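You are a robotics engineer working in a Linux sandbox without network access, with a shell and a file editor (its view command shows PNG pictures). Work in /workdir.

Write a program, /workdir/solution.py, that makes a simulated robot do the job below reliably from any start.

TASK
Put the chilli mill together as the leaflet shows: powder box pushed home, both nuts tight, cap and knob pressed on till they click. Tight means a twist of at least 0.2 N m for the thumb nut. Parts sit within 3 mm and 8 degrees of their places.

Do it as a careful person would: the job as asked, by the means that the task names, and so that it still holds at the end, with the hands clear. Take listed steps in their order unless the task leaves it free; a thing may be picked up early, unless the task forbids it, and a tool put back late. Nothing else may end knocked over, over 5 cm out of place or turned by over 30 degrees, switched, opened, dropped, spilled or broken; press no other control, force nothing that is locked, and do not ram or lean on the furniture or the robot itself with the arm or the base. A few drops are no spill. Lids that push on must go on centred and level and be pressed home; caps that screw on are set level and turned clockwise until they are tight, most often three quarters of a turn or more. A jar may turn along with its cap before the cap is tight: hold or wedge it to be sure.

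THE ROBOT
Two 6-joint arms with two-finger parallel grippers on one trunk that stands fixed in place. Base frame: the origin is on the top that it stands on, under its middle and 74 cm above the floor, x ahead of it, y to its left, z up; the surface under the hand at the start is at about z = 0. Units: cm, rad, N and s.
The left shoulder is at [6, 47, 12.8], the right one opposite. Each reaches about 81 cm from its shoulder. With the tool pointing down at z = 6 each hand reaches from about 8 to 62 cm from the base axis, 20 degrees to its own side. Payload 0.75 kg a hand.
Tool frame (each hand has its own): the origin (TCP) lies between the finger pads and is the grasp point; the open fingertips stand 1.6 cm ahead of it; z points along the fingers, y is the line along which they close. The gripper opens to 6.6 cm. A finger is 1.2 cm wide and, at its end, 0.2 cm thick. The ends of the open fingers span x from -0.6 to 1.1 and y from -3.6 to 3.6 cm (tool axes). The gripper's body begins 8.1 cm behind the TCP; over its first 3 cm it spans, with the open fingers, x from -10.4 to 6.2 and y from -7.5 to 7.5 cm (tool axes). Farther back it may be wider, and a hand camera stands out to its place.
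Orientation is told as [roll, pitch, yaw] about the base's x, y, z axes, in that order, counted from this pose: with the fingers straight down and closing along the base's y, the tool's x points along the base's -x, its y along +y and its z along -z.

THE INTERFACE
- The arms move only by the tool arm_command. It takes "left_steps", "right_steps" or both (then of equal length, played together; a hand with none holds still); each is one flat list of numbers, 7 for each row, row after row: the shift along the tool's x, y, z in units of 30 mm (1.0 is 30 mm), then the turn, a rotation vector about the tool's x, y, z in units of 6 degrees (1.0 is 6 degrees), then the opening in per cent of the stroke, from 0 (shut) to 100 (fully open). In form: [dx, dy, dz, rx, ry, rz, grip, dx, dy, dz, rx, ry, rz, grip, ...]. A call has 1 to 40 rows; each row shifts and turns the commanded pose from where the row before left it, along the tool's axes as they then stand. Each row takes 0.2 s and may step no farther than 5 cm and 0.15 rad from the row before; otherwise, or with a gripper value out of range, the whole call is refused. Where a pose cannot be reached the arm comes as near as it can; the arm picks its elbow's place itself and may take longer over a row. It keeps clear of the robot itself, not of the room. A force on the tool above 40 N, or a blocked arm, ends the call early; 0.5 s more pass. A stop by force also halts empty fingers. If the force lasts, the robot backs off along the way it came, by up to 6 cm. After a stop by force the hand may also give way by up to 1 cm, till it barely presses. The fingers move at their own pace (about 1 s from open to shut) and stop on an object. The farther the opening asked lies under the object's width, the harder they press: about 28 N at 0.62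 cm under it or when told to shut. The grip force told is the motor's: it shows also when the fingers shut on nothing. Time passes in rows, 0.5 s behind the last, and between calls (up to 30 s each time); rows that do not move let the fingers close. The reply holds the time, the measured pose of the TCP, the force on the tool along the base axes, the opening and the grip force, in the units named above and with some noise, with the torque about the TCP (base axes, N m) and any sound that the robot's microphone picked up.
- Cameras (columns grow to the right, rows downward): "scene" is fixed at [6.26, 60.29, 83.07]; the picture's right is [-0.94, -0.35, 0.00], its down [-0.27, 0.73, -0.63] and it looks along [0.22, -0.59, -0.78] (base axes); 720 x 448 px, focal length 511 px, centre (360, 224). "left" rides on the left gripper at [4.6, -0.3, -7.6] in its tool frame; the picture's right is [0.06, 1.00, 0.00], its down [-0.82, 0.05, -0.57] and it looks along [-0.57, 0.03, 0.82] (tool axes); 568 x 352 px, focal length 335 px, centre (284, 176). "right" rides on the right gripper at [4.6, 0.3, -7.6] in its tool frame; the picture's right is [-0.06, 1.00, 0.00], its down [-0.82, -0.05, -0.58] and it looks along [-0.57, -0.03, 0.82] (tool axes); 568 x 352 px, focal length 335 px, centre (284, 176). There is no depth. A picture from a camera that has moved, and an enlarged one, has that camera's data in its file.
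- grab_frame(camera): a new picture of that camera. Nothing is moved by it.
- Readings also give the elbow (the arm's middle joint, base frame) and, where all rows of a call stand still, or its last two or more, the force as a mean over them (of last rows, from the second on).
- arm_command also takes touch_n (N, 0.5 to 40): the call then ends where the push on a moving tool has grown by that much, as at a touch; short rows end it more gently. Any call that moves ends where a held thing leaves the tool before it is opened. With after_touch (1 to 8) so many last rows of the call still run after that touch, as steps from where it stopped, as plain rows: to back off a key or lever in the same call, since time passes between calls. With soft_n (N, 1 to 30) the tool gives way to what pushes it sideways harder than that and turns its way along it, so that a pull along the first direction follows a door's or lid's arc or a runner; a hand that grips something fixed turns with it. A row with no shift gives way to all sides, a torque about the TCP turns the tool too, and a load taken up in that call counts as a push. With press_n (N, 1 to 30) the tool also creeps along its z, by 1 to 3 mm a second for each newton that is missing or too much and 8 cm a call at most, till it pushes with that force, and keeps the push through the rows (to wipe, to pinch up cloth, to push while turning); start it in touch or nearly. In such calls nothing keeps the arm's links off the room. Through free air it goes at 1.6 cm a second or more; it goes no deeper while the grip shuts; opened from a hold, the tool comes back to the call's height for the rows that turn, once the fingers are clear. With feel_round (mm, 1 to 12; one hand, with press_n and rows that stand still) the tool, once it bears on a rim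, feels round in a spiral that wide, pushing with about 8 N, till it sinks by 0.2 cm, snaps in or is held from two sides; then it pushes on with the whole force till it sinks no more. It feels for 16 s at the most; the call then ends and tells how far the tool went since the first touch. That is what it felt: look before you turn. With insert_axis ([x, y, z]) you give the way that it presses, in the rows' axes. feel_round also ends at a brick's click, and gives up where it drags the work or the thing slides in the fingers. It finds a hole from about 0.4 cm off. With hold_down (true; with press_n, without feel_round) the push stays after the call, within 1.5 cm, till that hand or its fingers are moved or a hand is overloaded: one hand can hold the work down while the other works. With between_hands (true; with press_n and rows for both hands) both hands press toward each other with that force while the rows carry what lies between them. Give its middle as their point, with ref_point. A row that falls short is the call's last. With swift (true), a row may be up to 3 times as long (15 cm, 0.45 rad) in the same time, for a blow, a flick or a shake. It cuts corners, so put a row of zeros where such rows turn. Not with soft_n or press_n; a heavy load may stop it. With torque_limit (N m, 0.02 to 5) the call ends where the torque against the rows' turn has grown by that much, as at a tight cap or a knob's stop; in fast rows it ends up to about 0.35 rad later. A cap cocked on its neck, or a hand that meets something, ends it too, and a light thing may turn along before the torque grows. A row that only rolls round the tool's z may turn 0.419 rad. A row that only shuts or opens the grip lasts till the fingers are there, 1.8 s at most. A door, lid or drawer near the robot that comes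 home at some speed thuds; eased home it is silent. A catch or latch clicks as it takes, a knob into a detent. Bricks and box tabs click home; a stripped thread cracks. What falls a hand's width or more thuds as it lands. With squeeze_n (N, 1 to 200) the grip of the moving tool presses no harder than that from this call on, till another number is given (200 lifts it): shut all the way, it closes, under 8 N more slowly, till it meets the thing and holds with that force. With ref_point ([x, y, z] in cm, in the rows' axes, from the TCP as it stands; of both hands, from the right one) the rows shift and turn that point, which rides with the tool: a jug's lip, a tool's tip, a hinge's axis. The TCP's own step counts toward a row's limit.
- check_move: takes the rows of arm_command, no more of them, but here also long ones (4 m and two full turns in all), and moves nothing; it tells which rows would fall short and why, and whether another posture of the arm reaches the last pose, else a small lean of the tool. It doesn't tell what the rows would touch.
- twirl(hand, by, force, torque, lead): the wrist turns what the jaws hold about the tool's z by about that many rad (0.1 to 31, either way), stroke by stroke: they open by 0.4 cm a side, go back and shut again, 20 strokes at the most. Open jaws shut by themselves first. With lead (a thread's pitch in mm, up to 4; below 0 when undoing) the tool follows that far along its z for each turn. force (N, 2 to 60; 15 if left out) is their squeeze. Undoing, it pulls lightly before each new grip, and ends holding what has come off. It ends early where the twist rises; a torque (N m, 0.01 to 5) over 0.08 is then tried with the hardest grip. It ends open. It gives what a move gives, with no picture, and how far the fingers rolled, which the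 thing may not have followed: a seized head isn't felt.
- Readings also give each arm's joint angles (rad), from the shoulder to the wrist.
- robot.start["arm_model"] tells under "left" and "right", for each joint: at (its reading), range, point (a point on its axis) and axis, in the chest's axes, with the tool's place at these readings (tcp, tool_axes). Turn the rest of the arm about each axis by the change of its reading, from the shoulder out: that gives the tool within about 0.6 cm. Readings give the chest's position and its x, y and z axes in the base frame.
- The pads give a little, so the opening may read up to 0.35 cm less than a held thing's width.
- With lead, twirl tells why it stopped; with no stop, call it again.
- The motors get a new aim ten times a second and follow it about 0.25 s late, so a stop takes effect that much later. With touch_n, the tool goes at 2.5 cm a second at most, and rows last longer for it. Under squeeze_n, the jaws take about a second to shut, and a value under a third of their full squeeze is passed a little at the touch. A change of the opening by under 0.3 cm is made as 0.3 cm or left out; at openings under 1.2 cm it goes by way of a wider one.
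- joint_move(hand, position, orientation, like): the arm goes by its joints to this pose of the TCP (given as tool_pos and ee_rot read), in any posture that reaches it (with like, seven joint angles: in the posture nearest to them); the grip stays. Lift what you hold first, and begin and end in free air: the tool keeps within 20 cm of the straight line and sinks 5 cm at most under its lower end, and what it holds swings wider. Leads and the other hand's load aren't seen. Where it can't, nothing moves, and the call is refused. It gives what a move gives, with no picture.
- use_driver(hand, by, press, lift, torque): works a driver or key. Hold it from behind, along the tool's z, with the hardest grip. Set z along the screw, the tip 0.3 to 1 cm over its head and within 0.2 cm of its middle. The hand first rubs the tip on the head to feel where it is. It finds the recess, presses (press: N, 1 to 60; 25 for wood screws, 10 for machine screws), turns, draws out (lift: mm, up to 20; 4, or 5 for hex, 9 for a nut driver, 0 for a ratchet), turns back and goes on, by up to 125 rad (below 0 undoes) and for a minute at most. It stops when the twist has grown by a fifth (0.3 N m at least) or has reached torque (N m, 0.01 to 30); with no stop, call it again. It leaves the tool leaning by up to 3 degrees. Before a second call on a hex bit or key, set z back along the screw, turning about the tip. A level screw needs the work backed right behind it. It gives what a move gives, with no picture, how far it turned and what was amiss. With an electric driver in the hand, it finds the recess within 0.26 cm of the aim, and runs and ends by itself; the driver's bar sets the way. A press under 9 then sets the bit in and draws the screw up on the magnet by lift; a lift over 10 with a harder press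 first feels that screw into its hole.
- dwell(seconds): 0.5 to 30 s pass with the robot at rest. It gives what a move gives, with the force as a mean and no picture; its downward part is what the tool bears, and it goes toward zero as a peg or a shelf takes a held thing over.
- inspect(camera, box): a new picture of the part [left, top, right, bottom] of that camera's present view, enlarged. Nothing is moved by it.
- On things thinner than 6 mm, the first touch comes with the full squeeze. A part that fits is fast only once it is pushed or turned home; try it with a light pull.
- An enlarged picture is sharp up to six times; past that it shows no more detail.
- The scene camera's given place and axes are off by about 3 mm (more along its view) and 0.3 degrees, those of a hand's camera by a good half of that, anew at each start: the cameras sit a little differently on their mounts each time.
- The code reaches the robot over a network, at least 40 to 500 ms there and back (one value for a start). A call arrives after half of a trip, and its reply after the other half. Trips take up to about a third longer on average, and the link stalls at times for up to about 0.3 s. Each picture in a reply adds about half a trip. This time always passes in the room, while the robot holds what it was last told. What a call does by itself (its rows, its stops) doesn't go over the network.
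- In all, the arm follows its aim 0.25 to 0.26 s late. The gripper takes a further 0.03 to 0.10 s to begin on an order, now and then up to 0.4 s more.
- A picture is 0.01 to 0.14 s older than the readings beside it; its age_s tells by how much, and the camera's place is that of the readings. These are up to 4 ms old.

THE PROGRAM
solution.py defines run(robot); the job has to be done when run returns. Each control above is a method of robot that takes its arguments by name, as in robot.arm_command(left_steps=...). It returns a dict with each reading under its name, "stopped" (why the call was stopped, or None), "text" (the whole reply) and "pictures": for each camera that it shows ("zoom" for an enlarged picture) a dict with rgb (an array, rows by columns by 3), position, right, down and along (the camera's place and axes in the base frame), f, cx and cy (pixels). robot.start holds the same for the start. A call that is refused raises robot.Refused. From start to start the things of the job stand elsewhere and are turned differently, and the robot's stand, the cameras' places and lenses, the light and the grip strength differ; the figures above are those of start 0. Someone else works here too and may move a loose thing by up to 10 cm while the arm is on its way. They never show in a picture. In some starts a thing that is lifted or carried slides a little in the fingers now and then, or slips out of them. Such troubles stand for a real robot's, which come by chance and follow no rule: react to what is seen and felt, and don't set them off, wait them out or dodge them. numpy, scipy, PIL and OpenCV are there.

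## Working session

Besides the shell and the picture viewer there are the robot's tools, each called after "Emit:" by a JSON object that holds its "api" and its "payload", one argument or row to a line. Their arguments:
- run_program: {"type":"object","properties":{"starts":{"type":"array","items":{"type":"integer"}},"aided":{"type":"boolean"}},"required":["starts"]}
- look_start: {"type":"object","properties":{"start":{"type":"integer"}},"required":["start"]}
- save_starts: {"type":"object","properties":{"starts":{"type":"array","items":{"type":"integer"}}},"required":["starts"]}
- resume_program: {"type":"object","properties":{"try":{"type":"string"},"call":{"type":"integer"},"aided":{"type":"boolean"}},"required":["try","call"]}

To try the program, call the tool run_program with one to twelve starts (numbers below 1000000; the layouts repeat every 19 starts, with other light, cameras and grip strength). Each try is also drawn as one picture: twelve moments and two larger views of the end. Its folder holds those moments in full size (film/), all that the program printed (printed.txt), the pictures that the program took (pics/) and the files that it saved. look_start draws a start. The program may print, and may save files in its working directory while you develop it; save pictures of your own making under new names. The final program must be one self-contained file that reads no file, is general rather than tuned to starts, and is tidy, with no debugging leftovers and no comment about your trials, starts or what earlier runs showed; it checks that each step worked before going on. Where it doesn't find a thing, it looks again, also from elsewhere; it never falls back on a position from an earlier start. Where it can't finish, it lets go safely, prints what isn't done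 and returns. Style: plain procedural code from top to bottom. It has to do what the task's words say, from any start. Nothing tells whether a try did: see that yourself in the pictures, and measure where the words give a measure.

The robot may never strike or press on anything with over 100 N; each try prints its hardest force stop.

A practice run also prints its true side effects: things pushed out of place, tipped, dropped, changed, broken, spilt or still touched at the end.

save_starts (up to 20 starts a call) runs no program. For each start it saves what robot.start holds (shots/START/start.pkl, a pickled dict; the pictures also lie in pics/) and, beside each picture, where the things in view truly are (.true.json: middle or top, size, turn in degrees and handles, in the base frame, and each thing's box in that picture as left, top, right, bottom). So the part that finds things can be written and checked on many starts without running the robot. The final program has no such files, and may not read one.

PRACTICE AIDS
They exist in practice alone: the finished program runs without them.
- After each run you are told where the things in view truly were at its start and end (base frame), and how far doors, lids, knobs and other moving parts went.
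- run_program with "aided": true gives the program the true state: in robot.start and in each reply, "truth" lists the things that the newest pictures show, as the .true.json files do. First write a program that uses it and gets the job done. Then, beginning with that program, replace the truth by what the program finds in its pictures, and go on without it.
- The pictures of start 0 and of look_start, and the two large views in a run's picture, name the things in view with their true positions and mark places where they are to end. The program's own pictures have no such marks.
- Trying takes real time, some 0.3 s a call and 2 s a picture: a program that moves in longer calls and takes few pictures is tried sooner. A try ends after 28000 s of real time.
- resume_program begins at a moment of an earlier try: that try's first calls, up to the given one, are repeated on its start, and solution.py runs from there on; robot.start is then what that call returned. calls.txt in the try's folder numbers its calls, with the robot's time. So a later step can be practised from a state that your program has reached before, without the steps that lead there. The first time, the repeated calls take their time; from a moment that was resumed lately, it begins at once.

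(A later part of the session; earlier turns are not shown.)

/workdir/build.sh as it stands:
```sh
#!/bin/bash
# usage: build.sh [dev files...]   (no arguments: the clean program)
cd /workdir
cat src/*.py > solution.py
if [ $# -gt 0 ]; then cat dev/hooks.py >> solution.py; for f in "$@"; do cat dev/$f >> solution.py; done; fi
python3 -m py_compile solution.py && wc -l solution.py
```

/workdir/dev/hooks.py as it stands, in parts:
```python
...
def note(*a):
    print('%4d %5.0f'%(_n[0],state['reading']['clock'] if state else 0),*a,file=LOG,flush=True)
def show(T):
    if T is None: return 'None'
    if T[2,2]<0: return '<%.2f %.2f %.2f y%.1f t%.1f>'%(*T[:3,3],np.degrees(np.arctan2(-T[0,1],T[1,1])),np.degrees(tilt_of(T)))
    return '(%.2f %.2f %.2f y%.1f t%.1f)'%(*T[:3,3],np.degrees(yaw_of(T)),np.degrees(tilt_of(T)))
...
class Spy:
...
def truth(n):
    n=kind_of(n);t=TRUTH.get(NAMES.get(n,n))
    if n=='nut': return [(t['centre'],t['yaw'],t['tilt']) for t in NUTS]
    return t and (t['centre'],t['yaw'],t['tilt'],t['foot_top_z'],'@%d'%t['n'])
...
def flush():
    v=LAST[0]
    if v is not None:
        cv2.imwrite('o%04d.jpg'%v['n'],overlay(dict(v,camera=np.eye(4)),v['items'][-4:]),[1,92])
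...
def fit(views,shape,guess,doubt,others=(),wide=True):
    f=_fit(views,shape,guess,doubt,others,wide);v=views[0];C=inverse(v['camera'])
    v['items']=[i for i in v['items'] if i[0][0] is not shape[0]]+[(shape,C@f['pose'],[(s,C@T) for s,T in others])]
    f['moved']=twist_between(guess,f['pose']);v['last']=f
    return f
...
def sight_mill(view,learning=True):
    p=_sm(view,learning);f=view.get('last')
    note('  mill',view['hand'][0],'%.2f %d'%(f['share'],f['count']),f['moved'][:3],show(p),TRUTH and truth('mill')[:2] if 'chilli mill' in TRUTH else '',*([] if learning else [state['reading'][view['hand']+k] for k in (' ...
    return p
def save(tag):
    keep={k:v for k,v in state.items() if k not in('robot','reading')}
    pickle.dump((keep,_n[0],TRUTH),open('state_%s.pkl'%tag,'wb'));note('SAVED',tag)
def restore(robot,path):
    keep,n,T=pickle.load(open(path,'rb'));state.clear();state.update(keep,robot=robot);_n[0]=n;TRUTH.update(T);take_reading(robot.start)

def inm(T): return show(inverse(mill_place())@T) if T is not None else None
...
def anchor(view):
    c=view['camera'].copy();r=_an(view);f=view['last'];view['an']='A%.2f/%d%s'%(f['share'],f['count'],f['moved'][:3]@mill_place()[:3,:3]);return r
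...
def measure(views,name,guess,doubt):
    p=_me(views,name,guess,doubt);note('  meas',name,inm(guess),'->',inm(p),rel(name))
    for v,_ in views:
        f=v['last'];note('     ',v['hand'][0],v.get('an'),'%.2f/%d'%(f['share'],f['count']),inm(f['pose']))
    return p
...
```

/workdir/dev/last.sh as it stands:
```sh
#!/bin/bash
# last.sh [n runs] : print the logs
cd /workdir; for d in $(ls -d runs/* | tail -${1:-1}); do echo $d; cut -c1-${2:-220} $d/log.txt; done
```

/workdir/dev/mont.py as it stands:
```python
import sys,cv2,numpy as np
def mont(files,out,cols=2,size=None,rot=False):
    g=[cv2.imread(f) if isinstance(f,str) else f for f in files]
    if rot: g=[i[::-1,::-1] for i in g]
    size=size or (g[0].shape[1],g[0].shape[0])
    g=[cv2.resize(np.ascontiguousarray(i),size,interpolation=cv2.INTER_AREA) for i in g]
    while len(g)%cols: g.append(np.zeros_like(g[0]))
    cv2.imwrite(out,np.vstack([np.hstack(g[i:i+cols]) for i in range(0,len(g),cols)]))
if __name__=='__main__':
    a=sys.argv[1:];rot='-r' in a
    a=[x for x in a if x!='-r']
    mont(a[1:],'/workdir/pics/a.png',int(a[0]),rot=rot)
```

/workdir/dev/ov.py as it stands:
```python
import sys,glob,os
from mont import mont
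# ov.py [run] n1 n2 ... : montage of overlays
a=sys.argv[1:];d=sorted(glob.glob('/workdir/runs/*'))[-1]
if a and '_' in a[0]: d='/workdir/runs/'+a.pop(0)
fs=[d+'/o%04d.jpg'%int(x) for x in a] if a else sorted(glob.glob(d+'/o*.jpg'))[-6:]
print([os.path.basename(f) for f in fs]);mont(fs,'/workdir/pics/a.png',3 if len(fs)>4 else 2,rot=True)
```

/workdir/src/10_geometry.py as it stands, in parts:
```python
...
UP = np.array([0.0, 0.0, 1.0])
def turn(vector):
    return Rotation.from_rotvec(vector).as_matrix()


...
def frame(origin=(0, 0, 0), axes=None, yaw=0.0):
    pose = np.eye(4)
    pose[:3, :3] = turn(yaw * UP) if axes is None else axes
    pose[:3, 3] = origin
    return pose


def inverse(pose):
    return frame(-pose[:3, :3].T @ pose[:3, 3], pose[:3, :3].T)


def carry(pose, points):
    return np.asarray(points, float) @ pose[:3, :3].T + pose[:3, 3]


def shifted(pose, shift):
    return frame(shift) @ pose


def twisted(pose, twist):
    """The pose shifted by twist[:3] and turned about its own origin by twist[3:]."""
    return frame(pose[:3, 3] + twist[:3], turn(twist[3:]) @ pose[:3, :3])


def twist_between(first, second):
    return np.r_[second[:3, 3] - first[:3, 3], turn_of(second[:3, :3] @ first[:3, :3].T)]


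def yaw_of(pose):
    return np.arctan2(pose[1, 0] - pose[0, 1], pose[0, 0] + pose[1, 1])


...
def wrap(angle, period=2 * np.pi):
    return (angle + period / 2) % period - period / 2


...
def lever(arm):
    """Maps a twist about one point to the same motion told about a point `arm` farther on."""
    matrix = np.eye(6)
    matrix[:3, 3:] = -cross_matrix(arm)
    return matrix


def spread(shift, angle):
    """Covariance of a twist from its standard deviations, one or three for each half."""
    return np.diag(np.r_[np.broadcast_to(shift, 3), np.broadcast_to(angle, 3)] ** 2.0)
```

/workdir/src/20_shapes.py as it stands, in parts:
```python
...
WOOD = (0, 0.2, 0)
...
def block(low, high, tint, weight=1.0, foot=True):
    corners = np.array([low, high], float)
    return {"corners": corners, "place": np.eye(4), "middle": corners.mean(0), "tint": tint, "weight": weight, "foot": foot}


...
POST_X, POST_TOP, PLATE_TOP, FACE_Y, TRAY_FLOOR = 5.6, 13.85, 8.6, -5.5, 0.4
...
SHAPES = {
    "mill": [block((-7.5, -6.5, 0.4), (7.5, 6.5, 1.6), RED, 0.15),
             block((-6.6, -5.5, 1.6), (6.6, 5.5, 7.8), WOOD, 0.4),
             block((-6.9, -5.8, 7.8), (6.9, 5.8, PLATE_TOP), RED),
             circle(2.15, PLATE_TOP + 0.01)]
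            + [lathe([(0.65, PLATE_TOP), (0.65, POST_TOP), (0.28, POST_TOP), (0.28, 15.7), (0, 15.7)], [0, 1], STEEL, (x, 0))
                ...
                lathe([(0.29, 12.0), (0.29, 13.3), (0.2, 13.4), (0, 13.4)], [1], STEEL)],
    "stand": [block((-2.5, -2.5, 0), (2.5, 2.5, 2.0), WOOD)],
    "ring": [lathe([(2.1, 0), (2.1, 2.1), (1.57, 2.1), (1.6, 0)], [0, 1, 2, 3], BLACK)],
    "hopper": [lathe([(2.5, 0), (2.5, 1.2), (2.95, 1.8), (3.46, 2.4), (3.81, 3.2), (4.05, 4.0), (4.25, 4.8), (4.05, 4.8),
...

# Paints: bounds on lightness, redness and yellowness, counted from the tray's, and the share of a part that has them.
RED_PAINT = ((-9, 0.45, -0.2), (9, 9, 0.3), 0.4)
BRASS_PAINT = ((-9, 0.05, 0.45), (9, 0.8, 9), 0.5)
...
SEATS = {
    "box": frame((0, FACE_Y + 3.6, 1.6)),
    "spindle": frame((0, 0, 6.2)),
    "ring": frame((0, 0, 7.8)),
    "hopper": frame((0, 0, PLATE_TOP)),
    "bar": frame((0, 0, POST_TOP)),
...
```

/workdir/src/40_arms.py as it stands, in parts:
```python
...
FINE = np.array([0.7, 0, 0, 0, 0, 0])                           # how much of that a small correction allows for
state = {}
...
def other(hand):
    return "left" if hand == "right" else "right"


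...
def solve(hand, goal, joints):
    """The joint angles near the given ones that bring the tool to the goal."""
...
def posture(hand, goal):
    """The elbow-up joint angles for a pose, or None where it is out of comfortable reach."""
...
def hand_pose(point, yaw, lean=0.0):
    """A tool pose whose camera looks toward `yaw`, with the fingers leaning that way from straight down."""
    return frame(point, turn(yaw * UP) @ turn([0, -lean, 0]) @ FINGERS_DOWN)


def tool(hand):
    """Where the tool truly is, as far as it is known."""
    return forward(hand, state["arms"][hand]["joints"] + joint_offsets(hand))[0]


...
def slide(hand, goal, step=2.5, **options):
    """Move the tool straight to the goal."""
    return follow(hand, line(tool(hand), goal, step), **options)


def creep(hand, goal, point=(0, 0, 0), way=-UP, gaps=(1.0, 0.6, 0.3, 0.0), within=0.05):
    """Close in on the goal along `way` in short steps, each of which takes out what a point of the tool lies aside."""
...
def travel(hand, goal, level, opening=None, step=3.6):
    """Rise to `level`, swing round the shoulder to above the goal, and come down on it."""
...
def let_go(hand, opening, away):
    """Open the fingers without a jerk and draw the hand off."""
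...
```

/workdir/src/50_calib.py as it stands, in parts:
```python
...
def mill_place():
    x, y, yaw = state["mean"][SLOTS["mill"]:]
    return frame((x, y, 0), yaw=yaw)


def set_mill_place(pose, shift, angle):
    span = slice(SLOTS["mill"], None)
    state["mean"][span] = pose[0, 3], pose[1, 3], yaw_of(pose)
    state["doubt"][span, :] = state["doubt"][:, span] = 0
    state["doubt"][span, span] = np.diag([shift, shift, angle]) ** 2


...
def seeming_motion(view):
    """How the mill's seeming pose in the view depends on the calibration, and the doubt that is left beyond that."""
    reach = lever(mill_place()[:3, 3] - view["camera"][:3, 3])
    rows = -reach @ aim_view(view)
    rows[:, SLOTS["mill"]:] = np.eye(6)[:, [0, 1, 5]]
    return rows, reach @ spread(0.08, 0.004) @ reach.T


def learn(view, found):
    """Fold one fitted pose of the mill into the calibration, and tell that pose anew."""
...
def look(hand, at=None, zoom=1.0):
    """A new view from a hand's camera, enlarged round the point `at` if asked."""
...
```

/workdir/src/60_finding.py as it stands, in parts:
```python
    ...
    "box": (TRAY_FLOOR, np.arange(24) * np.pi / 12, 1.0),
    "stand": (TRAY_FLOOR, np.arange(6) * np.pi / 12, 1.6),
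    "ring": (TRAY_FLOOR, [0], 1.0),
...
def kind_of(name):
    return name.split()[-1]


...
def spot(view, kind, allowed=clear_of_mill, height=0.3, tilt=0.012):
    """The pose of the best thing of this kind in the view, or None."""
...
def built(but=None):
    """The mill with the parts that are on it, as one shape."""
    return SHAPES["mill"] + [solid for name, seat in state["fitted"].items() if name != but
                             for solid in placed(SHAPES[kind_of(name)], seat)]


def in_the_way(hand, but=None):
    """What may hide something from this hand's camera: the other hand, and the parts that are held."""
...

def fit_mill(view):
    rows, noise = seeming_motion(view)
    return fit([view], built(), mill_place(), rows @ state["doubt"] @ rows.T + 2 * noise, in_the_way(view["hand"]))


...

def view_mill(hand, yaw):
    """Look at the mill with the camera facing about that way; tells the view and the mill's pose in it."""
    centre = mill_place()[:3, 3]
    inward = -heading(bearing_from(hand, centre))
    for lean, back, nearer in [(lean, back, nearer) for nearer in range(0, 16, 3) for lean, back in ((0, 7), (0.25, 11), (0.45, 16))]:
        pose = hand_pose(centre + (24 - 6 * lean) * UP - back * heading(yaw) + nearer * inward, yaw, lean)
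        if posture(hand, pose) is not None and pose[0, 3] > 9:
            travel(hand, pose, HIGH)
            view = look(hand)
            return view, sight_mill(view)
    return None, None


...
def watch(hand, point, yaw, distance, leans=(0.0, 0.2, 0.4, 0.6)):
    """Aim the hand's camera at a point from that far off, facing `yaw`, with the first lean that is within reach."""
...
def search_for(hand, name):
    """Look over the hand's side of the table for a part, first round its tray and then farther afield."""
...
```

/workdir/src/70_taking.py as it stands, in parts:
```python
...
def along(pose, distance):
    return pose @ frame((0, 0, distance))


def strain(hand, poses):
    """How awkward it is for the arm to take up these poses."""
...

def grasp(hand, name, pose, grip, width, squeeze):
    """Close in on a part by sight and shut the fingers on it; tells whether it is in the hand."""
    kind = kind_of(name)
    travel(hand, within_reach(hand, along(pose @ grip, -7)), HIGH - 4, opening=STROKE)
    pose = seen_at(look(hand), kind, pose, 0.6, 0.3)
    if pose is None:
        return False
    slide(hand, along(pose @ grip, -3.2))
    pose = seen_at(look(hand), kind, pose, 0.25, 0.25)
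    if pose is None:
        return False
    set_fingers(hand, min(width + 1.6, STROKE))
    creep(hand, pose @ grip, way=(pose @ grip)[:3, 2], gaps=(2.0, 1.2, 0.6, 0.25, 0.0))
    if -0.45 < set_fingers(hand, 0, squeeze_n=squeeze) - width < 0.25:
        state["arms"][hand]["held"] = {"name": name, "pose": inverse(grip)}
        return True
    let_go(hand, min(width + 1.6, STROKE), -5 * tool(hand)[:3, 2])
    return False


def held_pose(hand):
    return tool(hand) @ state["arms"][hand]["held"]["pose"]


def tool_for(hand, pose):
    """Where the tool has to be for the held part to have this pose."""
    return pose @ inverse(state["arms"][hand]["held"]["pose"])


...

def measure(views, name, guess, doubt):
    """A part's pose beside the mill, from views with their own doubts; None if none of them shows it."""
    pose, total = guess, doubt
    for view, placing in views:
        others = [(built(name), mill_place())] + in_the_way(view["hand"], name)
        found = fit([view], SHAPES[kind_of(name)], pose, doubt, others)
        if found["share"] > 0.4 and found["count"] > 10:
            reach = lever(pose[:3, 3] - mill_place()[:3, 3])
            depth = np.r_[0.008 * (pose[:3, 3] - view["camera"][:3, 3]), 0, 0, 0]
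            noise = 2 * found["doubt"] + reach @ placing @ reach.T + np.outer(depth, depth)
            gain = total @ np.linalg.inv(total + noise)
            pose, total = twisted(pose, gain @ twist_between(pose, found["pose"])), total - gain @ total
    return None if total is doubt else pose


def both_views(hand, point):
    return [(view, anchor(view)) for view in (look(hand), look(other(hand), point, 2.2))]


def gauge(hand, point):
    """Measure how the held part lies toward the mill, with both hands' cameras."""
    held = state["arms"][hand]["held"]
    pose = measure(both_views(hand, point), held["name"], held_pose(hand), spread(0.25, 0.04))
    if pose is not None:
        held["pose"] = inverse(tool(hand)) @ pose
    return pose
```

```bash
cd /workdir; dev/last.sh; cd dev; python3 ov.py
```

```text
runs/019_start29
  93   134 True
  94   134   mill r 0.82 147 [-0.14  0.09  0.03] (18.68 3.31 0.01 y166.2 t0.1) ([18.6, 3.1, 7.9], 166.0)
  96   134   meas box (0.01 -12.06 1.74 y-0.3 t0.3) -> (-0.06 -12.08 1.75 y-0.2 t1.9) REL [  0.04 -12.15] y0 t0 z[1.7, 5.8]
  96   134       l A0.00/0[0. 0. 0.] 0.60/91 (0.02 -12.09 1.68 y-0.7 t2.1)
  96   134       r A0.71/194[ 0.03 -0.03  0.02] 0.71/74 (-0.04 -12.07 1.77 y0.1 t2.1)
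 102   140 near (0.01 -11.63 1.59 y-0.1 t0.5) [1.9, -3.2, -4.4] 1.01
 104   140   meas box (-0.00 -11.66 1.55 y-0.1 t0.4) -> (-0.02 -11.66 1.55 y-0.1 t0.5) REL [  0.16 -11.81] y0 t1 z[1.4, 5.7]
 104   140       l A0.41/0[ 0.   -0.03 -0.02] 0.56/83 (0.08 -11.68 1.47 y-0.6 t0.7)
 104   140       r A0.69/190[ 0.03 -0.04  0.02] 0.70/70 (-0.00 -11.56 1.65 y0.4 t0.9)
 105   142 in (0.19 -11.33 1.65 y0.1 t1.0) [-1.7, 16.5, -4.3] 1.04
 107   142   meas box (0.16 -11.35 1.67 y0.0 t0.8) -> (0.20 -11.36 1.65 y-0.3 t0.8) REL [  0.41 -11.54] y0 t1 z[1.5, 5.7]
 107   142       l A0.66/0[ 0.   -0.03 -0.02] 0.61/88 (0.31 -11.38 1.58 y-1.0 t1.2)
 107   142       r A0.70/195[ 0.04 -0.03  0.03] 0.71/68 (0.22 -11.30 1.71 y0.3 t1.3)
 108   145 far (-0.37 -6.91 1.49 y-0.7 t2.2) [-1.8, 26.8, 0.1] 1.06
 110   145   meas box (-0.38 -6.92 1.49 y-0.7 t2.0) -> (-0.21 -7.06 1.73 y-4.2 t1.8) REL [  0.18 -11.5 ] y-1 t2 z[1.3, 5.9]
 110   145       l A0.02/0[ 0. -0. -0.] 0.56/57 (-0.17 -7.10 1.80 y-4.0 t1.8)
 110   145       r A0.08/23[-0.19 -0.01 -0.01] 0.74/35 (-0.13 -7.02 1.70 y-5.3 t2.6)
 115   150   meas box (0.00 -5.90 1.60 y0.0 t0.0) -> (-0.80 -5.93 1.58 y-6.1 t5.6) REL [ -0.39 -11.35] y-12 t7 z[0.2, 5.7]
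 115   150       l A0.10/16[-0.1  -0.16 -0.06] 0.39/34 (-1.36 -6.49 1.24 y-7.0 t4.1)
 115   150       r A0.11/37[-0.   -0.02  0.04] 0.74/44 (-1.15 -5.94 1.56 y-6.5 t5.6)
 115   150 SAVED a
['o0106.jpg', 'o0107.jpg', 'o0109.jpg', 'o0110.jpg', 'o0114.jpg', 'o0115.jpg']
```

```bash
cd /workdir; python3 - <<'E'
p='src/60_finding.py';s=open(p).read()
a=s.index('def fit_mill');b=s.index('def view_mill')
s=s[:a]+'''def fit_mill(view, slack=0.0):
    """Fit the mill near where it is taken to be; tells too how far off that is, in standard deviations."""
    rows, noise = seeming_motion(view)
    doubt = rows @ state["doubt"] @ rows.T + 2 * noise
    found = fit([view], built(), mill_place(), doubt + spread((slack, slack, 0), (0, 0, slack / 10)), in_the_way(view["hand"]))
    miss = twist_between(mill_place(), found["pose"])
    return dict(found, surprise=np.sqrt(miss @ np.linalg.solve(doubt + 2 * found["doubt"], miss)))


def sight_mill(view, learning=True):
    """The mill's pose as this view shows it, or None. It is sought farther off if it isn't where it was."""
    for moved in (False, True):
        if moved:
            pose = spot(view, "mill", on_bench, 1.0, 0.04)
            if pose is None:
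                return None
            known = mill_place()
            pose = pose @ frame(yaw=np.pi * (abs(wrap(yaw_of(pose) - yaw_of(known))) > np.pi / 2))
            set_mill_place(pose, 1.0, 0.05)
        found = fit_mill(view, 0.4)
        if found["share"] > 0.55 and found["count"] > 20:
            if found["surprise"] > 3:
                set_mill_place(mill_place(), 0.7, 0.07)
            return learn(view, found) if learning else found["pose"]
    set_mill_place(known, 1.0, 0.05)
    return None


'''+s[b:]
open(p,'w').write(s)
p='src/70_taking.py';s=open(p).read()
s=s.replace('''    return [(view, anchor(view)) for view in (look(hand), look(other(hand), point, 2.2))]
''','''    """The view of this hand, and an enlarged one of the other, which watches; each with its doubt."""
    watched = look(other(hand), point, 1.8)
    sight_mill(watched)
    return [(view, anchor(view)) for view in (look(hand), watched)]
''')
s=s.replace("pose = measure(both_views(hand, point), held","views = both_views(hand, point)\n    pose = measure(views, held").replace('held["name"], held_pose(hand), spread(0.25, 0.04))','held["name"], held_pose(hand), spread(0.25, 0.04))')
open(p,'w').write(s)
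p='dev/hooks.py';s=open(p).read()
s=s.replace("note('  mill',view['hand'][0],'%.2f %d'%(f['share'],f['count']),","note('  mill',view['hand'][0],'%.2f %d s%.1f'%(f['share'],f['count'],view.get('sur',0)),")
s+='''_fm=fit_mill
def fit_mill(view,slack=0.):
    f=_fm(view,slack);view['sur']=f['surprise'];return f
_fo=follow;TRACE=[0]
def follow(h,poses,**k):
    r=_fo(h,poses,**k)
    if TRACE[0]:
        M=mill_place()[:3,:3];t=twist_between(poses[-1],tool(h));note('      .',inm(held_pose(h) if state['arms'][h]['held'] else tool(h)),'err',t[:3]@M,t[3:]@M*57,r[h+'_force'])
    return r
'''
open(p,'w').write(s)
E
cat > dev/t1.py <<'E'
def run(robot):
    robot=Spy(robot);restore(robot,'/workdir/runs/016_start29/state_a.pkl')
    try:
        h='left'
        p=carry(mill_place(),(0,-6,6))
        note(watch('right',p,yaw_of(mill_place())-np.pi/2,32,(.3,.4)))
        sight_mill(look('right'))
        def at(depth,z=.13): return tool_for(h,mill_place()@frame((0,FACE_Y+depth,1.6+z),turn([-.02,0,0]))@frame((0,-5.8,0)))
        out=-mill_place()[:3,1];TRACE[0]=1
        slide(h,at(-4.5,.6));slide(h,at(-2.6,.4),1.0)
        gauge(h,p)
        tip=carry(state['arms'][h]['held']['pose'],(0,5.8,0))
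        creep(h,at(-.25),point=tip,way=-out,gaps=(1.6,1.0,.5,0.0),within=.08)
        gauge(h,p)
        creep(h,at(.6),point=tip,way=-out,gaps=(.4,0),within=.3)
        P=gauge(h,p)
        if (inverse(mill_place())@P)[1,3]>-11.0:
            slide(h,at(5.4,.05),1.0)
            gauge(h,p)
            let_go(h,2.2,7*UP)
            state['fitted']['box']=SEATS['box']@frame((0,-4,0))
            measure(both_views(h,p),'box',mill_place()@state['fitted']['box'],spread(.3,.04))
        save('a')
    except Exception: note(traceback.format_exc())
    flush()
E
./build.sh t1.py
```

```text
1402 solution.py
```

Emit:
{"api": "resume_program", "payload": {
  "try": "016_start29",
  "call": 92,
  "aided": true
}}

```text
start 29: the program ran to its end; ended at 146 s after 19 calls; force stops 0; side effects: ml drawer is still touched; picture: runs/020_start29/film.png
truly, at the start (base frame, cm): chilli mill middle [31.2, 9.6, 7.9], turned -27.0 degrees; powder box middle [24.2, 30.3, 2.4], turned -93.0 degrees; burr spindle middle [38.2, 26.9, 7.5], turned -93.0 degrees; ring burr middle [24.1, 42.3, 1.5], turned -93.0 degrees; brass hopper middle [36.5, 40.0, 2.8], turned -93.0 degrees; red bridge bar middle [40.0, -16.0, 1.6], turned -90.0 degrees; white spacer middle [24.0, -24.0, 1.4], turned -90.0 degrees; black crank middle [40.4, -34.4, 1.8], turned 171.0 degrees; thumb nut middle [24.0, -11.0, 1.1], turned -90.0 degrees; thumb nut middle [24.0, -17.5, 1.1], turned -90.0 degrees; domed cap middle [24.0, -30.0, 1.4], turned -90.0 degrees; wooden crank knob middle [33.5, -29.0, 2.2], turned -90.0 degrees; crank tray middle [31.5, -21.0, 0.7], turned -90.0 degrees; leaflet middle [58.6, 8.0, 13.3], turned -91.0 degrees; burr tray middle [30.8, 37.4,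 1.2], turned -93.0 degrees
truly, at the end (base frame, cm): chilli mill middle [18.4, 2.6, 7.9], turned 166.0 degrees; powder box middle [21.2, 13.8, 3.9], turned 166.0 degrees; burr spindle middle [38.2, 26.9, 7.5], turned -93.0 degrees; ring burr middle [24.1, 42.3, 1.5], turned -93.0 degrees; brass hopper middle [36.5, 40.0, 2.8], turned -93.0 degrees; red bridge bar middle [40.0, -16.0, 1.6], turned -90.0 degrees; white spacer middle [24.0, -24.0, 1.4], turned -90.0 degrees; black crank middle [40.4, -34.4, 1.8], turned 171.0 degrees; thumb nut middle [24.0, -11.0, 1.1], turned -90.0 degrees; thumb nut middle [24.0, -17.5, 1.1], turned -90.0 degrees; burr tray middle [30.8, 37.4, 1.2], turned -93.0 degrees; crank tray middle [31.5, -21.0, 0.7], turned -90.0 degrees; leaflet middle [58.6, 8.0, 13.3], turned -91.0 degrees
```

```bash
cd /workdir; dev/last.sh; cd dev; python3 ov.py
```

```text
runs/020_start29
  93   134 True
  94   134   mill r 0.82 161 s1.1 [-0.12  0.1   0.04] (18.68 3.31 0.02 y166.2 t0.1) ([18.6, 3.1, 7.9], 166.0)
  95   135       . (-0.09 -15.70 2.45 y0.2 t1.1) err [-0.07  0.09  0.13] [0.06 0.12 0.19] [4.3, -7.1, -4.0]
  96   136       . (0.25 -14.04 1.97 y-0.3 t1.5) err [ 0.21 -0.11 -0.14] [-0.26 -0.37 -0.33] [-4.5, 5.8, -1.6]
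  97   136   mill r 0.76 181 s0.6 [-0.03  0.02  0.01] (18.65 3.27 0.01 y166.2 t0.1) ([18.6, 3.1, 7.9], 166.0)
  98   136   meas box (0.27 -13.99 1.96 y-0.2 t1.2) -> (0.19 -13.98 2.00 y-0.4 t2.4) REL [  0.31 -14.04] y0 t1 z[1.8, 6.1]
  98   136       l A0.00/0[0. 0. 0.] 0.59/91 (0.29 -13.98 1.91 y-0.5 t2.7)
  98   136       r A0.76/181[ 0.02 -0.01  0.01] 0.77/76 (0.17 -13.87 2.15 y-0.3 t1.1)
  99   138       . (0.01 -13.48 1.88 y0.1 t2.2) err [ 0.03 -0.3   0.04] [-0.71 -0.04  0.16] [-3.4, 5.7, 0.7]
 100   139       . (0.01 -12.56 1.87 y-0.1 t1.6) err [-0.   -0.01 -0.01] [-0.09 -0.1  -0.11] [-4.1, 7.4, 0.8]
 101   140       . (-0.18 -11.91 1.89 y-0.1 t1.3) err [-0.16  0.14  0.01] [ 0.13  0.2  -0.01] [-3.1, 7.0, -0.3]
 102   140       . (-0.03 -11.53 1.89 y-0.1 t1.3) err [-0.02  0.01  0.03] [0.08 0.07 0.  ] [-3.7, 6.0, -1.0]
 103   140   mill r 0.78 187 s0.5 [-0.01  0.03  0.03] (18.64 3.27 0.03 y166.1 t0.1) ([18.6, 3.1, 7.9], 166.0)
 104   140   meas box (-0.04 -11.56 1.91 y-0.1 t1.1) -> (0.01 -11.54 1.88 y0.1 t1.1) REL [  0.14 -11.71] y0 t0 z[1.8, 5.9]
 104   140       l A0.70/0[ 0.   -0.04 -0.03] 0.57/86 (0.06 -11.55 1.82 y-0.2 t1.4)
 104   140       r A0.78/187[ 0.01 -0.02  0.03] 0.76/60 (0.02 -11.49 1.96 y0.8 t0.5)
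 105   142       . (-0.06 -11.31 1.79 y0.2 t1.3) err [-0.06 -0.2  -0.04] [-0.24 -0.02  0.13] [-3.9, 10.6, -1.1]
 106   143       . (-0.05 -11.31 1.69 y0.4 t2.1) err [-0.07 -0.58 -0.13] [-0.78 -0.23  0.17] [-3.0, 17.5, 0.5]
 107   144       . (-0.11 -11.17 1.73 y0.3 t2.2) err [-0.11 -0.44 -0.11] [-0.74 -0.06  0.16] [0.1, 19.0, -0.6]
 108   145       . (-0.10 -11.00 1.77 y0.1 t2.0) err [-0.1  -0.28 -0.07] [-0.55  0.05  0.03] [1.4, 19.5, 0.1]
 109   145       . (-0.07 -10.77 1.83 y0.2 t1.6) err [-0.07 -0.07 -0.04] [-0.14 -0.09  0.14] [0.8, 22.8, -1.0]
 110   145   mill r 0.75 173 s4.0 [-0.15 -0.47  0.  ] (18.52 2.79 0.00 y165.8 t0.0) ([18.4, 2.6, 7.9], 166.0)
 111   145   meas box (-0.04 -11.32 1.83 y0.4 t1.4) -> (-0.00 -11.38 1.84 y-0.5 t1.2) REL [ -0.01 -11.54] y0 t1 z[1.8, 6.0]
 111   145       l A0.45/0[ 0.   -0.02 -0.01] 0.63/87 (0.07 -11.38 1.80 y-0.7 t1.3)
 111   145       r A0.76/175[ 0.01 -0.01  0.  ] 0.68/55 (0.00 -11.35 1.88 y-0.2 t1.2)
 111   145 SAVED a
['o0097.jpg', 'o0098.jpg', 'o0103.jpg', 'o0104.jpg', 'o0110.jpg', 'o0111.jpg']
```

```bash
cd /workdir; python3 - <<'E'
p='dev/t1.py';s=open(p).read()
s=s.replace("creep(h,at(-.25),point=tip,way=-out,gaps=(1.6,1.0,.5,0.0),within=.08)","creep(h,at(-.7,.1),point=tip,way=-out,gaps=(1.1,.5,0.0),within=.1);follow(h,[at(-.3,-.1)],allow=FINE)")
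s=s.replace("creep(h,at(.6),point=tip","creep(h,at(.6,-.08),point=tip").replace("at(5.4,.05)","at(5.4,-.02)")
open(p,'w').write(s)
E
./build.sh t1.py
```

```text
1402 solution.py
```

Emit:
{"api": "resume_program", "payload": {
  "try": "016_start29",
  "call": 92,
  "aided": true
}}

```text
start 29: the program ran to its end; ended at 151 s after 24 calls; force stops 0; side effects: none; picture: runs/021_start29/film.png
truly, at the start (base frame, cm): chilli mill middle [31.2, 9.6, 7.9], turned -27.0 degrees; powder box middle [24.2, 30.3, 2.4], turned -93.0 degrees; burr spindle middle [38.2, 26.9, 7.5], turned -93.0 degrees; ring burr middle [24.1, 42.3, 1.5], turned -93.0 degrees; brass hopper middle [36.5, 40.0, 2.8], turned -93.0 degrees; red bridge bar middle [40.0, -16.0, 1.6], turned -90.0 degrees; white spacer middle [24.0, -24.0, 1.4], turned -90.0 degrees; black crank middle [40.4, -34.4, 1.8], turned 171.0 degrees; thumb nut middle [24.0, -11.0, 1.1], turned -90.0 degrees; thumb nut middle [24.0, -17.5, 1.1], turned -90.0 degrees; domed cap middle [24.0, -30.0, 1.4], turned -90.0 degrees; wooden crank knob middle [33.5, -29.0, 2.2], turned -90.0 degrees; crank tray middle [31.5, -21.0, 0.7], turned -90.0 degrees; leaflet middle [58.6, 8.0, 13.3], turned -91.0 degrees; burr tray middle [30.8, 37.4, 1.2], turned -93.0 degrees
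truly, at the end (base frame, cm): chilli mill middle [18.6, 3.1, 7.9], turned 166.0 degrees; powder box middle [20.0, 8.9, 3.5], turned 167.0 degrees; burr spindle middle [38.2, 26.9, 7.5], turned -93.0 degrees; ring burr middle [24.1, 42.3, 1.5], turned -93.0 degrees; brass hopper middle [36.5, 40.0, 2.8], turned -93.0 degrees; red bridge bar middle [40.0, -16.0, 1.6], turned -90.0 degrees; white spacer middle [24.0, -24.0, 1.4], turned -90.0 degrees; black crank middle [40.4, -34.4, 1.8], turned 171.0 degrees; thumb nut middle [24.0, -11.0, 1.1], turned -90.0 degrees; thumb nut middle [24.0, -17.5, 1.1], turned -90.0 degrees; burr tray middle [30.8, 37.4, 1.2], turned -93.0 degrees; crank tray middle [31.5, -21.0, 0.7], turned -90.0 degrees; leaflet middle [58.6, 8.0, 13.3], turned -91.0 degrees
```

```bash
cd /workdir; dev/last.sh | tail -n +10; cd dev; python3 ov.py
```

```text
  99   138       . (0.04 -13.21 1.77 y-0.0 t2.1) err [ 0.04 -0.08 -0.05] [-0.67 -0.28  0.11] [-3.2, 5.5, 0.1]
 100   139       . (0.01 -12.53 1.84 y0.1 t1.4) err [ 0.02 -0.04 -0.01] [0.06 0.05 0.1 ] [-4.2, 5.7, -0.5]
 101   139       . (-0.00 -11.92 1.89 y-0.0 t1.2) err [-0.01  0.07  0.03] [ 0.24  0.18 -0.11] [-3.7, 6.1, 0.0]
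 102   140       . (0.05 -11.66 1.66 y-0.0 t1.4) err [ 0.05 -0.05  0.05] [-0.23 -0.04 -0.03] [-3.4, 5.7, 0.2]
 103   140   mill r 0.79 188 s0.4 [-0.    0.02  0.02] (18.66 3.26 0.02 y166.1 t0.1) ([18.6, 3.1, 7.9], 166.0)
 104   140   meas box (0.09 -11.67 1.67 y-0.1 t1.2) -> (0.08 -11.68 1.66 y0.0 t1.3) REL [  0.16 -11.81] y0 t0 z[1.6, 5.6]
 104   140       l A0.00/0[0. 0. 0.] 0.58/88 (0.16 -11.68 1.59 y-0.3 t1.6)
 104   140       r A0.79/188[ 0.   -0.01  0.02] 0.69/54 (0.08 -11.65 1.71 y0.7 t1.2)
 105   142       . (-0.09 -10.86 1.66 y0.1 t1.3) err [-0.08  0.23  0.02] [0.1  0.31 0.05] [-3.0, 5.8, -2.0]
 106   143       . (0.05 -10.60 1.59 y0.1 t1.3) err [ 0.03  0.1  -0.05] [-0.04 -0.11  0.  ] [-3.5, 7.4, -1.1]
 107   143   mill r 0.79 188 s0.5 [-0.    0.01  0.02] (18.65 3.25 0.01 y166.1 t0.1) ([18.6, 3.1, 7.9], 166.0)
 108   143   meas box (0.03 -10.56 1.63 y0.1 t1.1) -> (0.10 -10.59 1.59 y-0.1 t1.5) REL [  0.19 -10.67] y0 t0 z[1.5, 5.6]
 108   143       l A0.70/1[-0.01  0.12  0.08] 0.57/83 (0.11 -10.57 1.54 y-0.3 t1.8)
 108   143       r A0.78/187[ 0.   -0.01  0.01] 0.73/52 (0.10 -10.61 1.59 y0.5 t1.3)
 109   146       . (0.08 -5.91 1.53 y0.0 t1.5) err [ 0.08  0.   -0.15] [-0.31  0.01  0.01] [-3.8, 8.4, -1.7]
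 110   146   mill r 0.68 153 s0.3 [-0.03  0.03  0.01] (18.61 3.27 0.00 y166.1 t0.0) ([18.6, 3.1, 7.9], 166.0)
 111   146   meas box (0.04 -5.92 1.58 y-0.1 t1.3) -> (-0.06 -5.97 1.57 y-0.1 t2.4) REL [ 0.04 -5.97] y1 t0 z[1.5, 5.6]
 111   146       l A0.57/4[-0.    0.04  0.02] 0.50/51 (0.01 -5.96 1.53 y-0.0 t2.6)
 111   146       r A0.68/152[ 0.03 -0.02  0.  ] 0.86/22 (-0.03 -5.98 1.54 y-0.2 t1.4)
 114   151       . <-1.90 -9.36 11.10 y0.3 t1.1> err [-0.03  0.08 -0.48] [-0.81 -0.75  0.17] [0.4, -0.1, -5.6]
 115   151   mill r 0.75 217 s0.4 [-0.03 -0.   -0.01] (18.62 3.25 -0.01 y166.1 t0.1) ([18.6, 3.1, 7.9], 166.0)
 116   151   meas box (0.00 -5.90 1.60 y0.0 t0.0) -> (0.03 -5.89 1.56 y-0.1 t0.5) REL [ 0.04 -5.97] y1 t0 z[1.5, 5.5]
 116   151       l A0.63/109[-0.06  0.09  0.02] 0.61/88 (-0.04 -5.90 1.80 y-0.1 t0.1)
 116   151       r A0.75/216[ 0.02  0.01 -0.01] 0.94/35 (-0.02 -5.85 1.56 y-0.2 t1.5)
 116   151 SAVED a
['o0107.jpg', 'o0108.jpg', 'o0110.jpg', 'o0111.jpg', 'o0115.jpg', 'o0116.jpg']
```

```bash
cd /workdir; cat > dev/t1.py <<'E'
def run(robot):
    robot=Spy(robot);restore(robot,'/workdir/runs/021_start29/state_a.pkl')
    try:
        h='left';p=carry(mill_place(),(0,-6,6));TRACE[0]=1
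        def at(y): return mill_place()@hand_pose((0,y-6.1,3.9),np.pi/2,.6)@frame((.3,0,-1.5))
        note(posture(h,at(-6.5)),posture(h,at(0)))
        travel(h,at(-6.5),12,opening=3.4)
        look(h)
        slide(h,at(-.6),1.0)
        for y in (-.3,0,.3,.6):
            follow(h,[at(y)],allow=FINE)
            P=measure(both_views(h,p),'box',mill_place()@SEATS['box'],spread(.3,.02))
        save('a')
    except Exception: note(traceback.format_exc())
    flush()
E
./build.sh t1.py
```

```text
1392 solution.py
```

Emit:
{"api": "resume_program", "payload": {
  "try": "021_start29",
  "call": 116,
  "aided": true
}}

```text
start 29: the program ran to its end; ended at 165 s after 15 calls; force stops 0; side effects: ml drawer is still touched; picture: runs/022_start29/film.png
truly, at the start (base frame, cm): chilli mill middle [31.2, 9.6, 7.9], turned -27.0 degrees; powder box middle [24.2, 30.3, 2.4], turned -93.0 degrees; burr spindle middle [38.2, 26.9, 7.5], turned -93.0 degrees; ring burr middle [24.1, 42.3, 1.5], turned -93.0 degrees; brass hopper middle [36.5, 40.0, 2.8], turned -93.0 degrees; red bridge bar middle [40.0, -16.0, 1.6], turned -90.0 degrees; white spacer middle [24.0, -24.0, 1.4], turned -90.0 degrees; black crank middle [40.4, -34.4, 1.8], turned 171.0 degrees; thumb nut middle [24.0, -11.0, 1.1], turned -90.0 degrees; thumb nut middle [24.0, -17.5, 1.1], turned -90.0 degrees; domed cap middle [24.0, -30.0, 1.4], turned -90.0 degrees; wooden crank knob middle [33.5, -29.0, 2.2], turned -90.0 degrees; crank tray middle [31.5, -21.0, 0.7], turned -90.0 degrees; leaflet middle [58.6, 8.0, 13.3], turned -91.0 degrees; burr tray middle [30.8, 37.4, 1.2], turned -93.0 degrees
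truly, at the end (base frame, cm): chilli mill middle [18.5, 2.8, 7.9], turned 167.0 degrees; powder box middle [19.0, 4.8, 3.5], turned 167.0 degrees; burr spindle middle [38.2, 26.9, 7.5], turned -93.0 degrees; ring burr middle [24.1, 42.3, 1.5], turned -93.0 degrees; brass hopper middle [36.5, 40.0, 2.8], turned -93.0 degrees; red bridge bar middle [40.0, -16.0, 1.6], turned -90.0 degrees; white spacer middle [24.0, -24.0, 1.4], turned -90.0 degrees; black crank middle [40.4, -34.4, 1.8], turned 171.0 degrees; thumb nut middle [24.0, -11.0, 1.1], turned -90.0 degrees; thumb nut middle [24.0, -17.5, 1.1], turned -90.0 degrees; burr tray middle [30.8, 37.4, 1.2], turned -93.0 degrees; crank tray middle [31.5, -21.0, 0.7], turned -90.0 degrees; leaflet middle [58.6, 8.0, 13.3], turned -91.0 degrees
```

```bash
cd /workdir; dev/last.sh; cd dev; python3 ov.py
```

```text
runs/022_start29
 116   151 [ 0.81 -0.    2.36  0.92  0.64 -1.72] [ 0.99  0.11  2.22  0.88  0.57 -1.53]
 117   156       . <-0.12 -13.54 4.96 y90.0 t34.9> err [-0.12  0.15 -0.01] [ 0.57  0.21 -0.  ] [1.4, -1.0, 3.3]
 119   158       . <0.15 -7.85 4.81 y89.8 t34.2> err [ 0.15 -0.05 -0.16] [-0.17 -0.15 -0.17] [-3.4, 5.2, 0.6]
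 120   159       . <-0.01 -7.48 4.99 y89.9 t34.1> err [-0.01  0.02  0.02] [-0.27 -0.04 -0.09] [-3.9, 5.9, 0.4]
 121   159   mill r 0.66 172 s0.9 [-0.01  0.03  0.02] (18.64 3.27 0.02 y166.3 t0.2) ([18.6, 3.1, 7.9], 166.0)
 122   159   meas box (0.00 -1.90 1.60 y0.0 t0.0) -> (0.22 -2.32 1.72 y0.9 t0.6) REL [ 0.05 -2.26] y0 t0 z[1.5, 5.5]
 122   159       l A0.55/106[-0.38  0.16 -0.03] 0.66/82 (0.20 -2.40 1.77 y1.1 t0.7)
 122   159       r A0.65/171[ 0.   -0.02  0.01] 0.00/0 (0.22 -2.32 1.72 y0.9 t0.6)
 123   160       . <0.02 -7.32 4.90 y89.9 t34.0> err [ 0.02 -0.13 -0.07] [-0.37 -0.13 -0.11] [-3.0, 8.7, 0.8]
 124   160   mill r 0.67 175 s0.8 [-0.02  0.02  0.01] (18.64 3.27 0.01 y166.3 t0.2) ([18.6, 3.1, 7.9], 166.0)
 125   160   meas box (-0.00 -1.90 1.60 y0.0 t0.0) -> (0.25 -2.25 1.69 y0.6 t0.4) REL [ 0.02 -2.16] y0 t0 z[1.5, 5.5]
 125   160       l A0.56/108[-0.39  0.25  0.01] 0.74/92 (0.24 -2.31 1.72 y0.7 t0.5)
 125   160       r A0.66/173[ 0.   -0.02  0.01] 0.00/0 (0.25 -2.25 1.69 y0.6 t0.4)
 126   162       . <-0.13 -7.32 4.62 y89.8 t33.6> err [-0.13 -0.43 -0.35] [-0.81 -0.15 -0.18] [-0.6, 18.6, 3.2]
 127   162   mill r 0.67 175 s0.8 [-0.02  0.01  0.01] (18.65 3.26 0.01 y166.3 t0.2) ([18.6, 3.1, 7.9], 166.0)
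 128   162   meas box (0.00 -1.90 1.60 y0.0 t0.0) -> (0.01 -2.01 1.73 y-0.3 t0.2) REL [ 0.02 -2.16] y0 t0 z[1.5, 5.5]
 128   162       l A0.43/107[0.01 0.99 0.16] 0.74/92 (0.02 -2.08 1.75 y-0.4 t0.2)
 128   162       r A0.67/179[ 0.   -0.01  0.  ] 0.00/0 (0.01 -2.01 1.73 y-0.3 t0.2)
 129   164       . <-0.18 -7.04 4.78 y90.2 t33.9> err [-0.18 -0.44 -0.19] [-0.51 -0.27  0.22] [-0.7, 21.9, 1.8]
 130   164   mill r 0.64 169 s2.9 [-0.09 -0.28  0.01] (18.60 2.98 0.01 y166.5 t0.2) ([18.5, 2.8, 7.9], 166.0)
 131   164   meas box (0.00 -1.90 1.60 y0.0 t0.0) -> (0.38 -2.31 1.69 y0.6 t0.1) REL [-0.04 -2.06] y0 t0 z[1.5, 5.5]
 131   164       l A0.54/106[-0.43  0.65  0.07] 0.71/88 (0.38 -2.38 1.73 y0.7 t0.1)
 131   164       r A0.63/167[-0.01  0.26 -0.  ] 0.00/0 (0.38 -2.31 1.69 y0.6 t0.1)
 131   164 SAVED a
['o0124.jpg', 'o0125.jpg', 'o0127.jpg', 'o0128.jpg', 'o0130.jpg', 'o0131.jpg']
```

```bash
cd /workdir; python3 - <<'E'
p='src/20_shapes.py';s=open(p).read()
s=s.replace('''    "stand": [block((-2.5, -2.5, 0), (2.5, 2.5, 2.0), WOOD)],
''','')
s=s.replace('''
# Paints:''','''SHAPES["stand"] = [block((-2.5, -2.5, -0.4), (2.5, 2.5, 1.6), WOOD)] + SHAPES["spindle"]

# Paints:''')
open(p,'w').write(s)
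p='src/60_finding.py';s=open(p).read()
s=s.replace('"stand": (TRAY_FLOOR, np','"stand": (TRAY_FLOOR + 0.4, np')
open(p,'w').write(s)
p='src/70_taking.py';s=open(p).read()
s=s.replace('''def grasp(hand, name, pose, grip, width, squeeze):
    """Close in on a part by sight and shut the fingers on it; tells whether it is in the hand."""
    kind = kind_of(name)
''','''def grasp(hand, name, kind, pose, grip, width, squeeze=200):
    """Close in on a part by sight and shut the fingers on it; tells whether it is in the hand."""
''')
a=s.index('def measure');b=s.index('def both_views')
s=s[:a]+'''def measure(views, name, guess, doubt):
    """A part's pose beside the mill, from views with their own doubts; None if none of them shows it."""
    pose, total, wide = guess, doubt, doubt + spread(0.3, 0.05)
    for view, placing in views:
        others = [(built(name), mill_place())] + in_the_way(view["hand"], name)
        found = fit([view], SHAPES[kind_of(name)], pose, wide, others)
        if found["share"] > 0.4 and found["count"] > 10:
            reach = lever(pose[:3, 3] - mill_place()[:3, 3])
            depth = np.r_[0.008 * (pose[:3, 3] - view["camera"][:3, 3]), 0, 0, 0]
            noise = 2 * found["doubt"] + reach @ placing @ reach.T + np.outer(depth, depth) + spread(0.01, 0.015)
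            miss = twist_between(pose, found["pose"])
            if miss @ np.linalg.solve(total + noise, miss) > 12:
                total = wide
            gain = total @ np.linalg.inv(total + noise)
            pose, total = twisted(pose, gain @ miss), total - gain @ total
    return None if total is doubt else pose


'''+s[b:]
s=s.replace("held_pose(hand), spread(0.25, 0.04))","held_pose(hand), spread(0.12, 0.012))")
open(p,'w').write(s)
E
cat > dev/t1.py <<'E'
def run(robot):
    robot=Spy(robot);restore(robot,'/workdir/runs/022_start29/state_a.pkl')
    try:
        h='left';p=carry(mill_place(),(0,0,10))
        slide(h,along(tool(h),-5));state['fitted']['box']=SEATS['box']
        P=search_for(h,'stand');note(show(P),truth('spindle'))
        ch=[]
        for k in range(4):
            g=hand_pose((0,0,12.0),k*np.pi/2)
            for j in range(4):
                s=SEATS['spindle']@frame(yaw=j*np.pi/2)
                ch.append((strain(h,[P@g,shifted(P@g,4*UP),mill_place()@s@g,shifted(mill_place()@s@g,4*UP)]),k,j,g,s))
        c,k,j,grip,seat=min(ch,key=lambda c:c[0]);note(c,k,j)
        ok=grasp(h,'spindle','stand',P,grip,.62);note(ok,state['arms'][h]['width'],show(held_pose(h)),truth('spindle'))
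        slide(h,shifted(tool(h),3.5*UP),.8)
        v=look(h);f=fit([v],SHAPES['spindle'],held_pose(h),spread(.15,.05));note(show(held_pose(h)),show(f['pose']),f['share'],truth('spindle'))
        note(watch('right',p,yaw_of(mill_place())-np.pi/2,30,(.6,.5)))
        sight_mill(look('right'))
        at=lambda z: tool_for(h,shifted(mill_place()@seat,z*UP))
        travel(h,shifted(at(4),-7*mill_place()[:3,1]),20)
        TRACE[0]=1
        slide(h,at(4))
        gauge(h,p)
        save('a')
    except Exception: note(traceback.format_exc())
    flush()
E
./build.sh t1.py
```

```text
1405 solution.py
```

Emit:
{"api": "resume_program", "payload": {
  "try": "022_start29",
  "call": 131,
  "aided": true
}}

```text
start 29: the program ran to its end; ended at 194 s after 24 calls; force stops 0; side effects: ml spindle is still touched; picture: runs/023_start29/film.png
truly, at the start (base frame, cm): chilli mill middle [31.2, 9.6, 7.9], turned -27.0 degrees; powder box middle [24.2, 30.3, 2.4], turned -93.0 degrees; burr spindle middle [38.2, 26.9, 7.5], turned -93.0 degrees; ring burr middle [24.1, 42.3, 1.5], turned -93.0 degrees; brass hopper middle [36.5, 40.0, 2.8], turned -93.0 degrees; red bridge bar middle [40.0, -16.0, 1.6], turned -90.0 degrees; white spacer middle [24.0, -24.0, 1.4], turned -90.0 degrees; black crank middle [40.4, -34.4, 1.8], turned 171.0 degrees; thumb nut middle [24.0, -11.0, 1.1], turned -90.0 degrees; thumb nut middle [24.0, -17.5, 1.1], turned -90.0 degrees; domed cap middle [24.0, -30.0, 1.4], turned -90.0 degrees; wooden crank knob middle [33.5, -29.0, 2.2], turned -90.0 degrees; crank tray middle [31.5, -21.0, 0.7], turned -90.0 degrees; leaflet middle [58.6, 8.0, 13.3], turned -91.0 degrees; burr tray middle [30.8, 37.4, 1.2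], turned -93.0 degrees
truly, at the end (base frame, cm): chilli mill middle [18.5, 2.8, 7.9], turned 167.0 degrees; powder box middle [19.0, 4.8, 3.5], turned 167.0 degrees; burr spindle middle [18.7, 2.8, 17.3], turned 166.0 degrees; ring burr middle [24.1, 42.3, 1.5], turned -93.0 degrees; brass hopper middle [36.5, 40.0, 2.8], turned -93.0 degrees; red bridge bar middle [40.0, -16.0, 1.6], turned -90.0 degrees; white spacer middle [24.0, -24.0, 1.4], turned -90.0 degrees; black crank middle [40.4, -34.4, 1.8], turned 171.0 degrees; thumb nut middle [24.0, -11.0, 1.1], turned -90.0 degrees; domed cap middle [24.0, -30.0, 1.4], turned -90.0 degrees; crank tray middle [31.5, -21.0, 0.7], turned -90.0 degrees; leaflet middle [58.6, 8.0, 13.3], turned -91.0 degrees; burr tray middle [30.8, 37.4, 1.2], turned -93.0 degrees
```

```bash
cd /workdir; dev/last.sh; cd dev; python3 ov.py
```

```text
runs/023_start29
 134   171 (38.56 26.97 0.74 y-3.2 t0.1) ([38.2, 26.9, 7.5], -93.0, 0, [0.8, 14.2], '@134')
 134   171 0.10838104291103857 0 1
 147   184 True 0.81 (38.32 26.99 0.50 y-3.9 t0.4) ([38.2, 27.0, 7.5], -94.0, 1, [0.8, 14.2], '@147')
 149   186 (38.02 27.08 3.57 y-3.7 t0.9) (38.41 26.93 3.68 y-3.8 t0.6) 0.7807951740179928 ([38.0, 27.0, 10.6], -94.0, 1, [3.9, 17.3], '@149')
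 150   188 True
 151   188   mill r 0.79 149 s1.2 [-0.07 -0.18 -0.09] (18.62 3.13 -0.07 y166.3 t0.1) ([18.5, 2.8, 7.9], 167.0)
 153   194       . (-0.23 -0.06 10.24 y90.0 t0.6) err [-0.14  0.03  0.04] [-0.42  0.44 -0.03] [-2.5, 11.3, -6.4]
 154   194   mill r 0.76 228 s1.1 [-0.09 -0.15 -0.02] (18.58 3.12 -0.02 y166.4 t0.1) ([18.5, 2.8, 7.9], 167.0)
 155   194   meas spindle (-0.28 0.00 10.26 y89.9 t0.7) -> (-0.17 -0.11 10.66 y89.9 t1.1) REL [-0.19 -0.04] y-1 t1 z[10.5, 24.0]
 155   194       l A0.61/65[0.06 0.41 0.05] 0.75/42 (-0.19 0.08 10.57 y90.0 t1.0)
 155   194       r A0.76/228[ 0.04  0.13 -0.02] 0.85/52 (-0.16 -0.15 10.64 y89.9 t1.4)
 155   194 SAVED a
['o0136.jpg', 'o0138.jpg', 'o0149.jpg', 'o0151.jpg', 'o0154.jpg', 'o0155.jpg']
```

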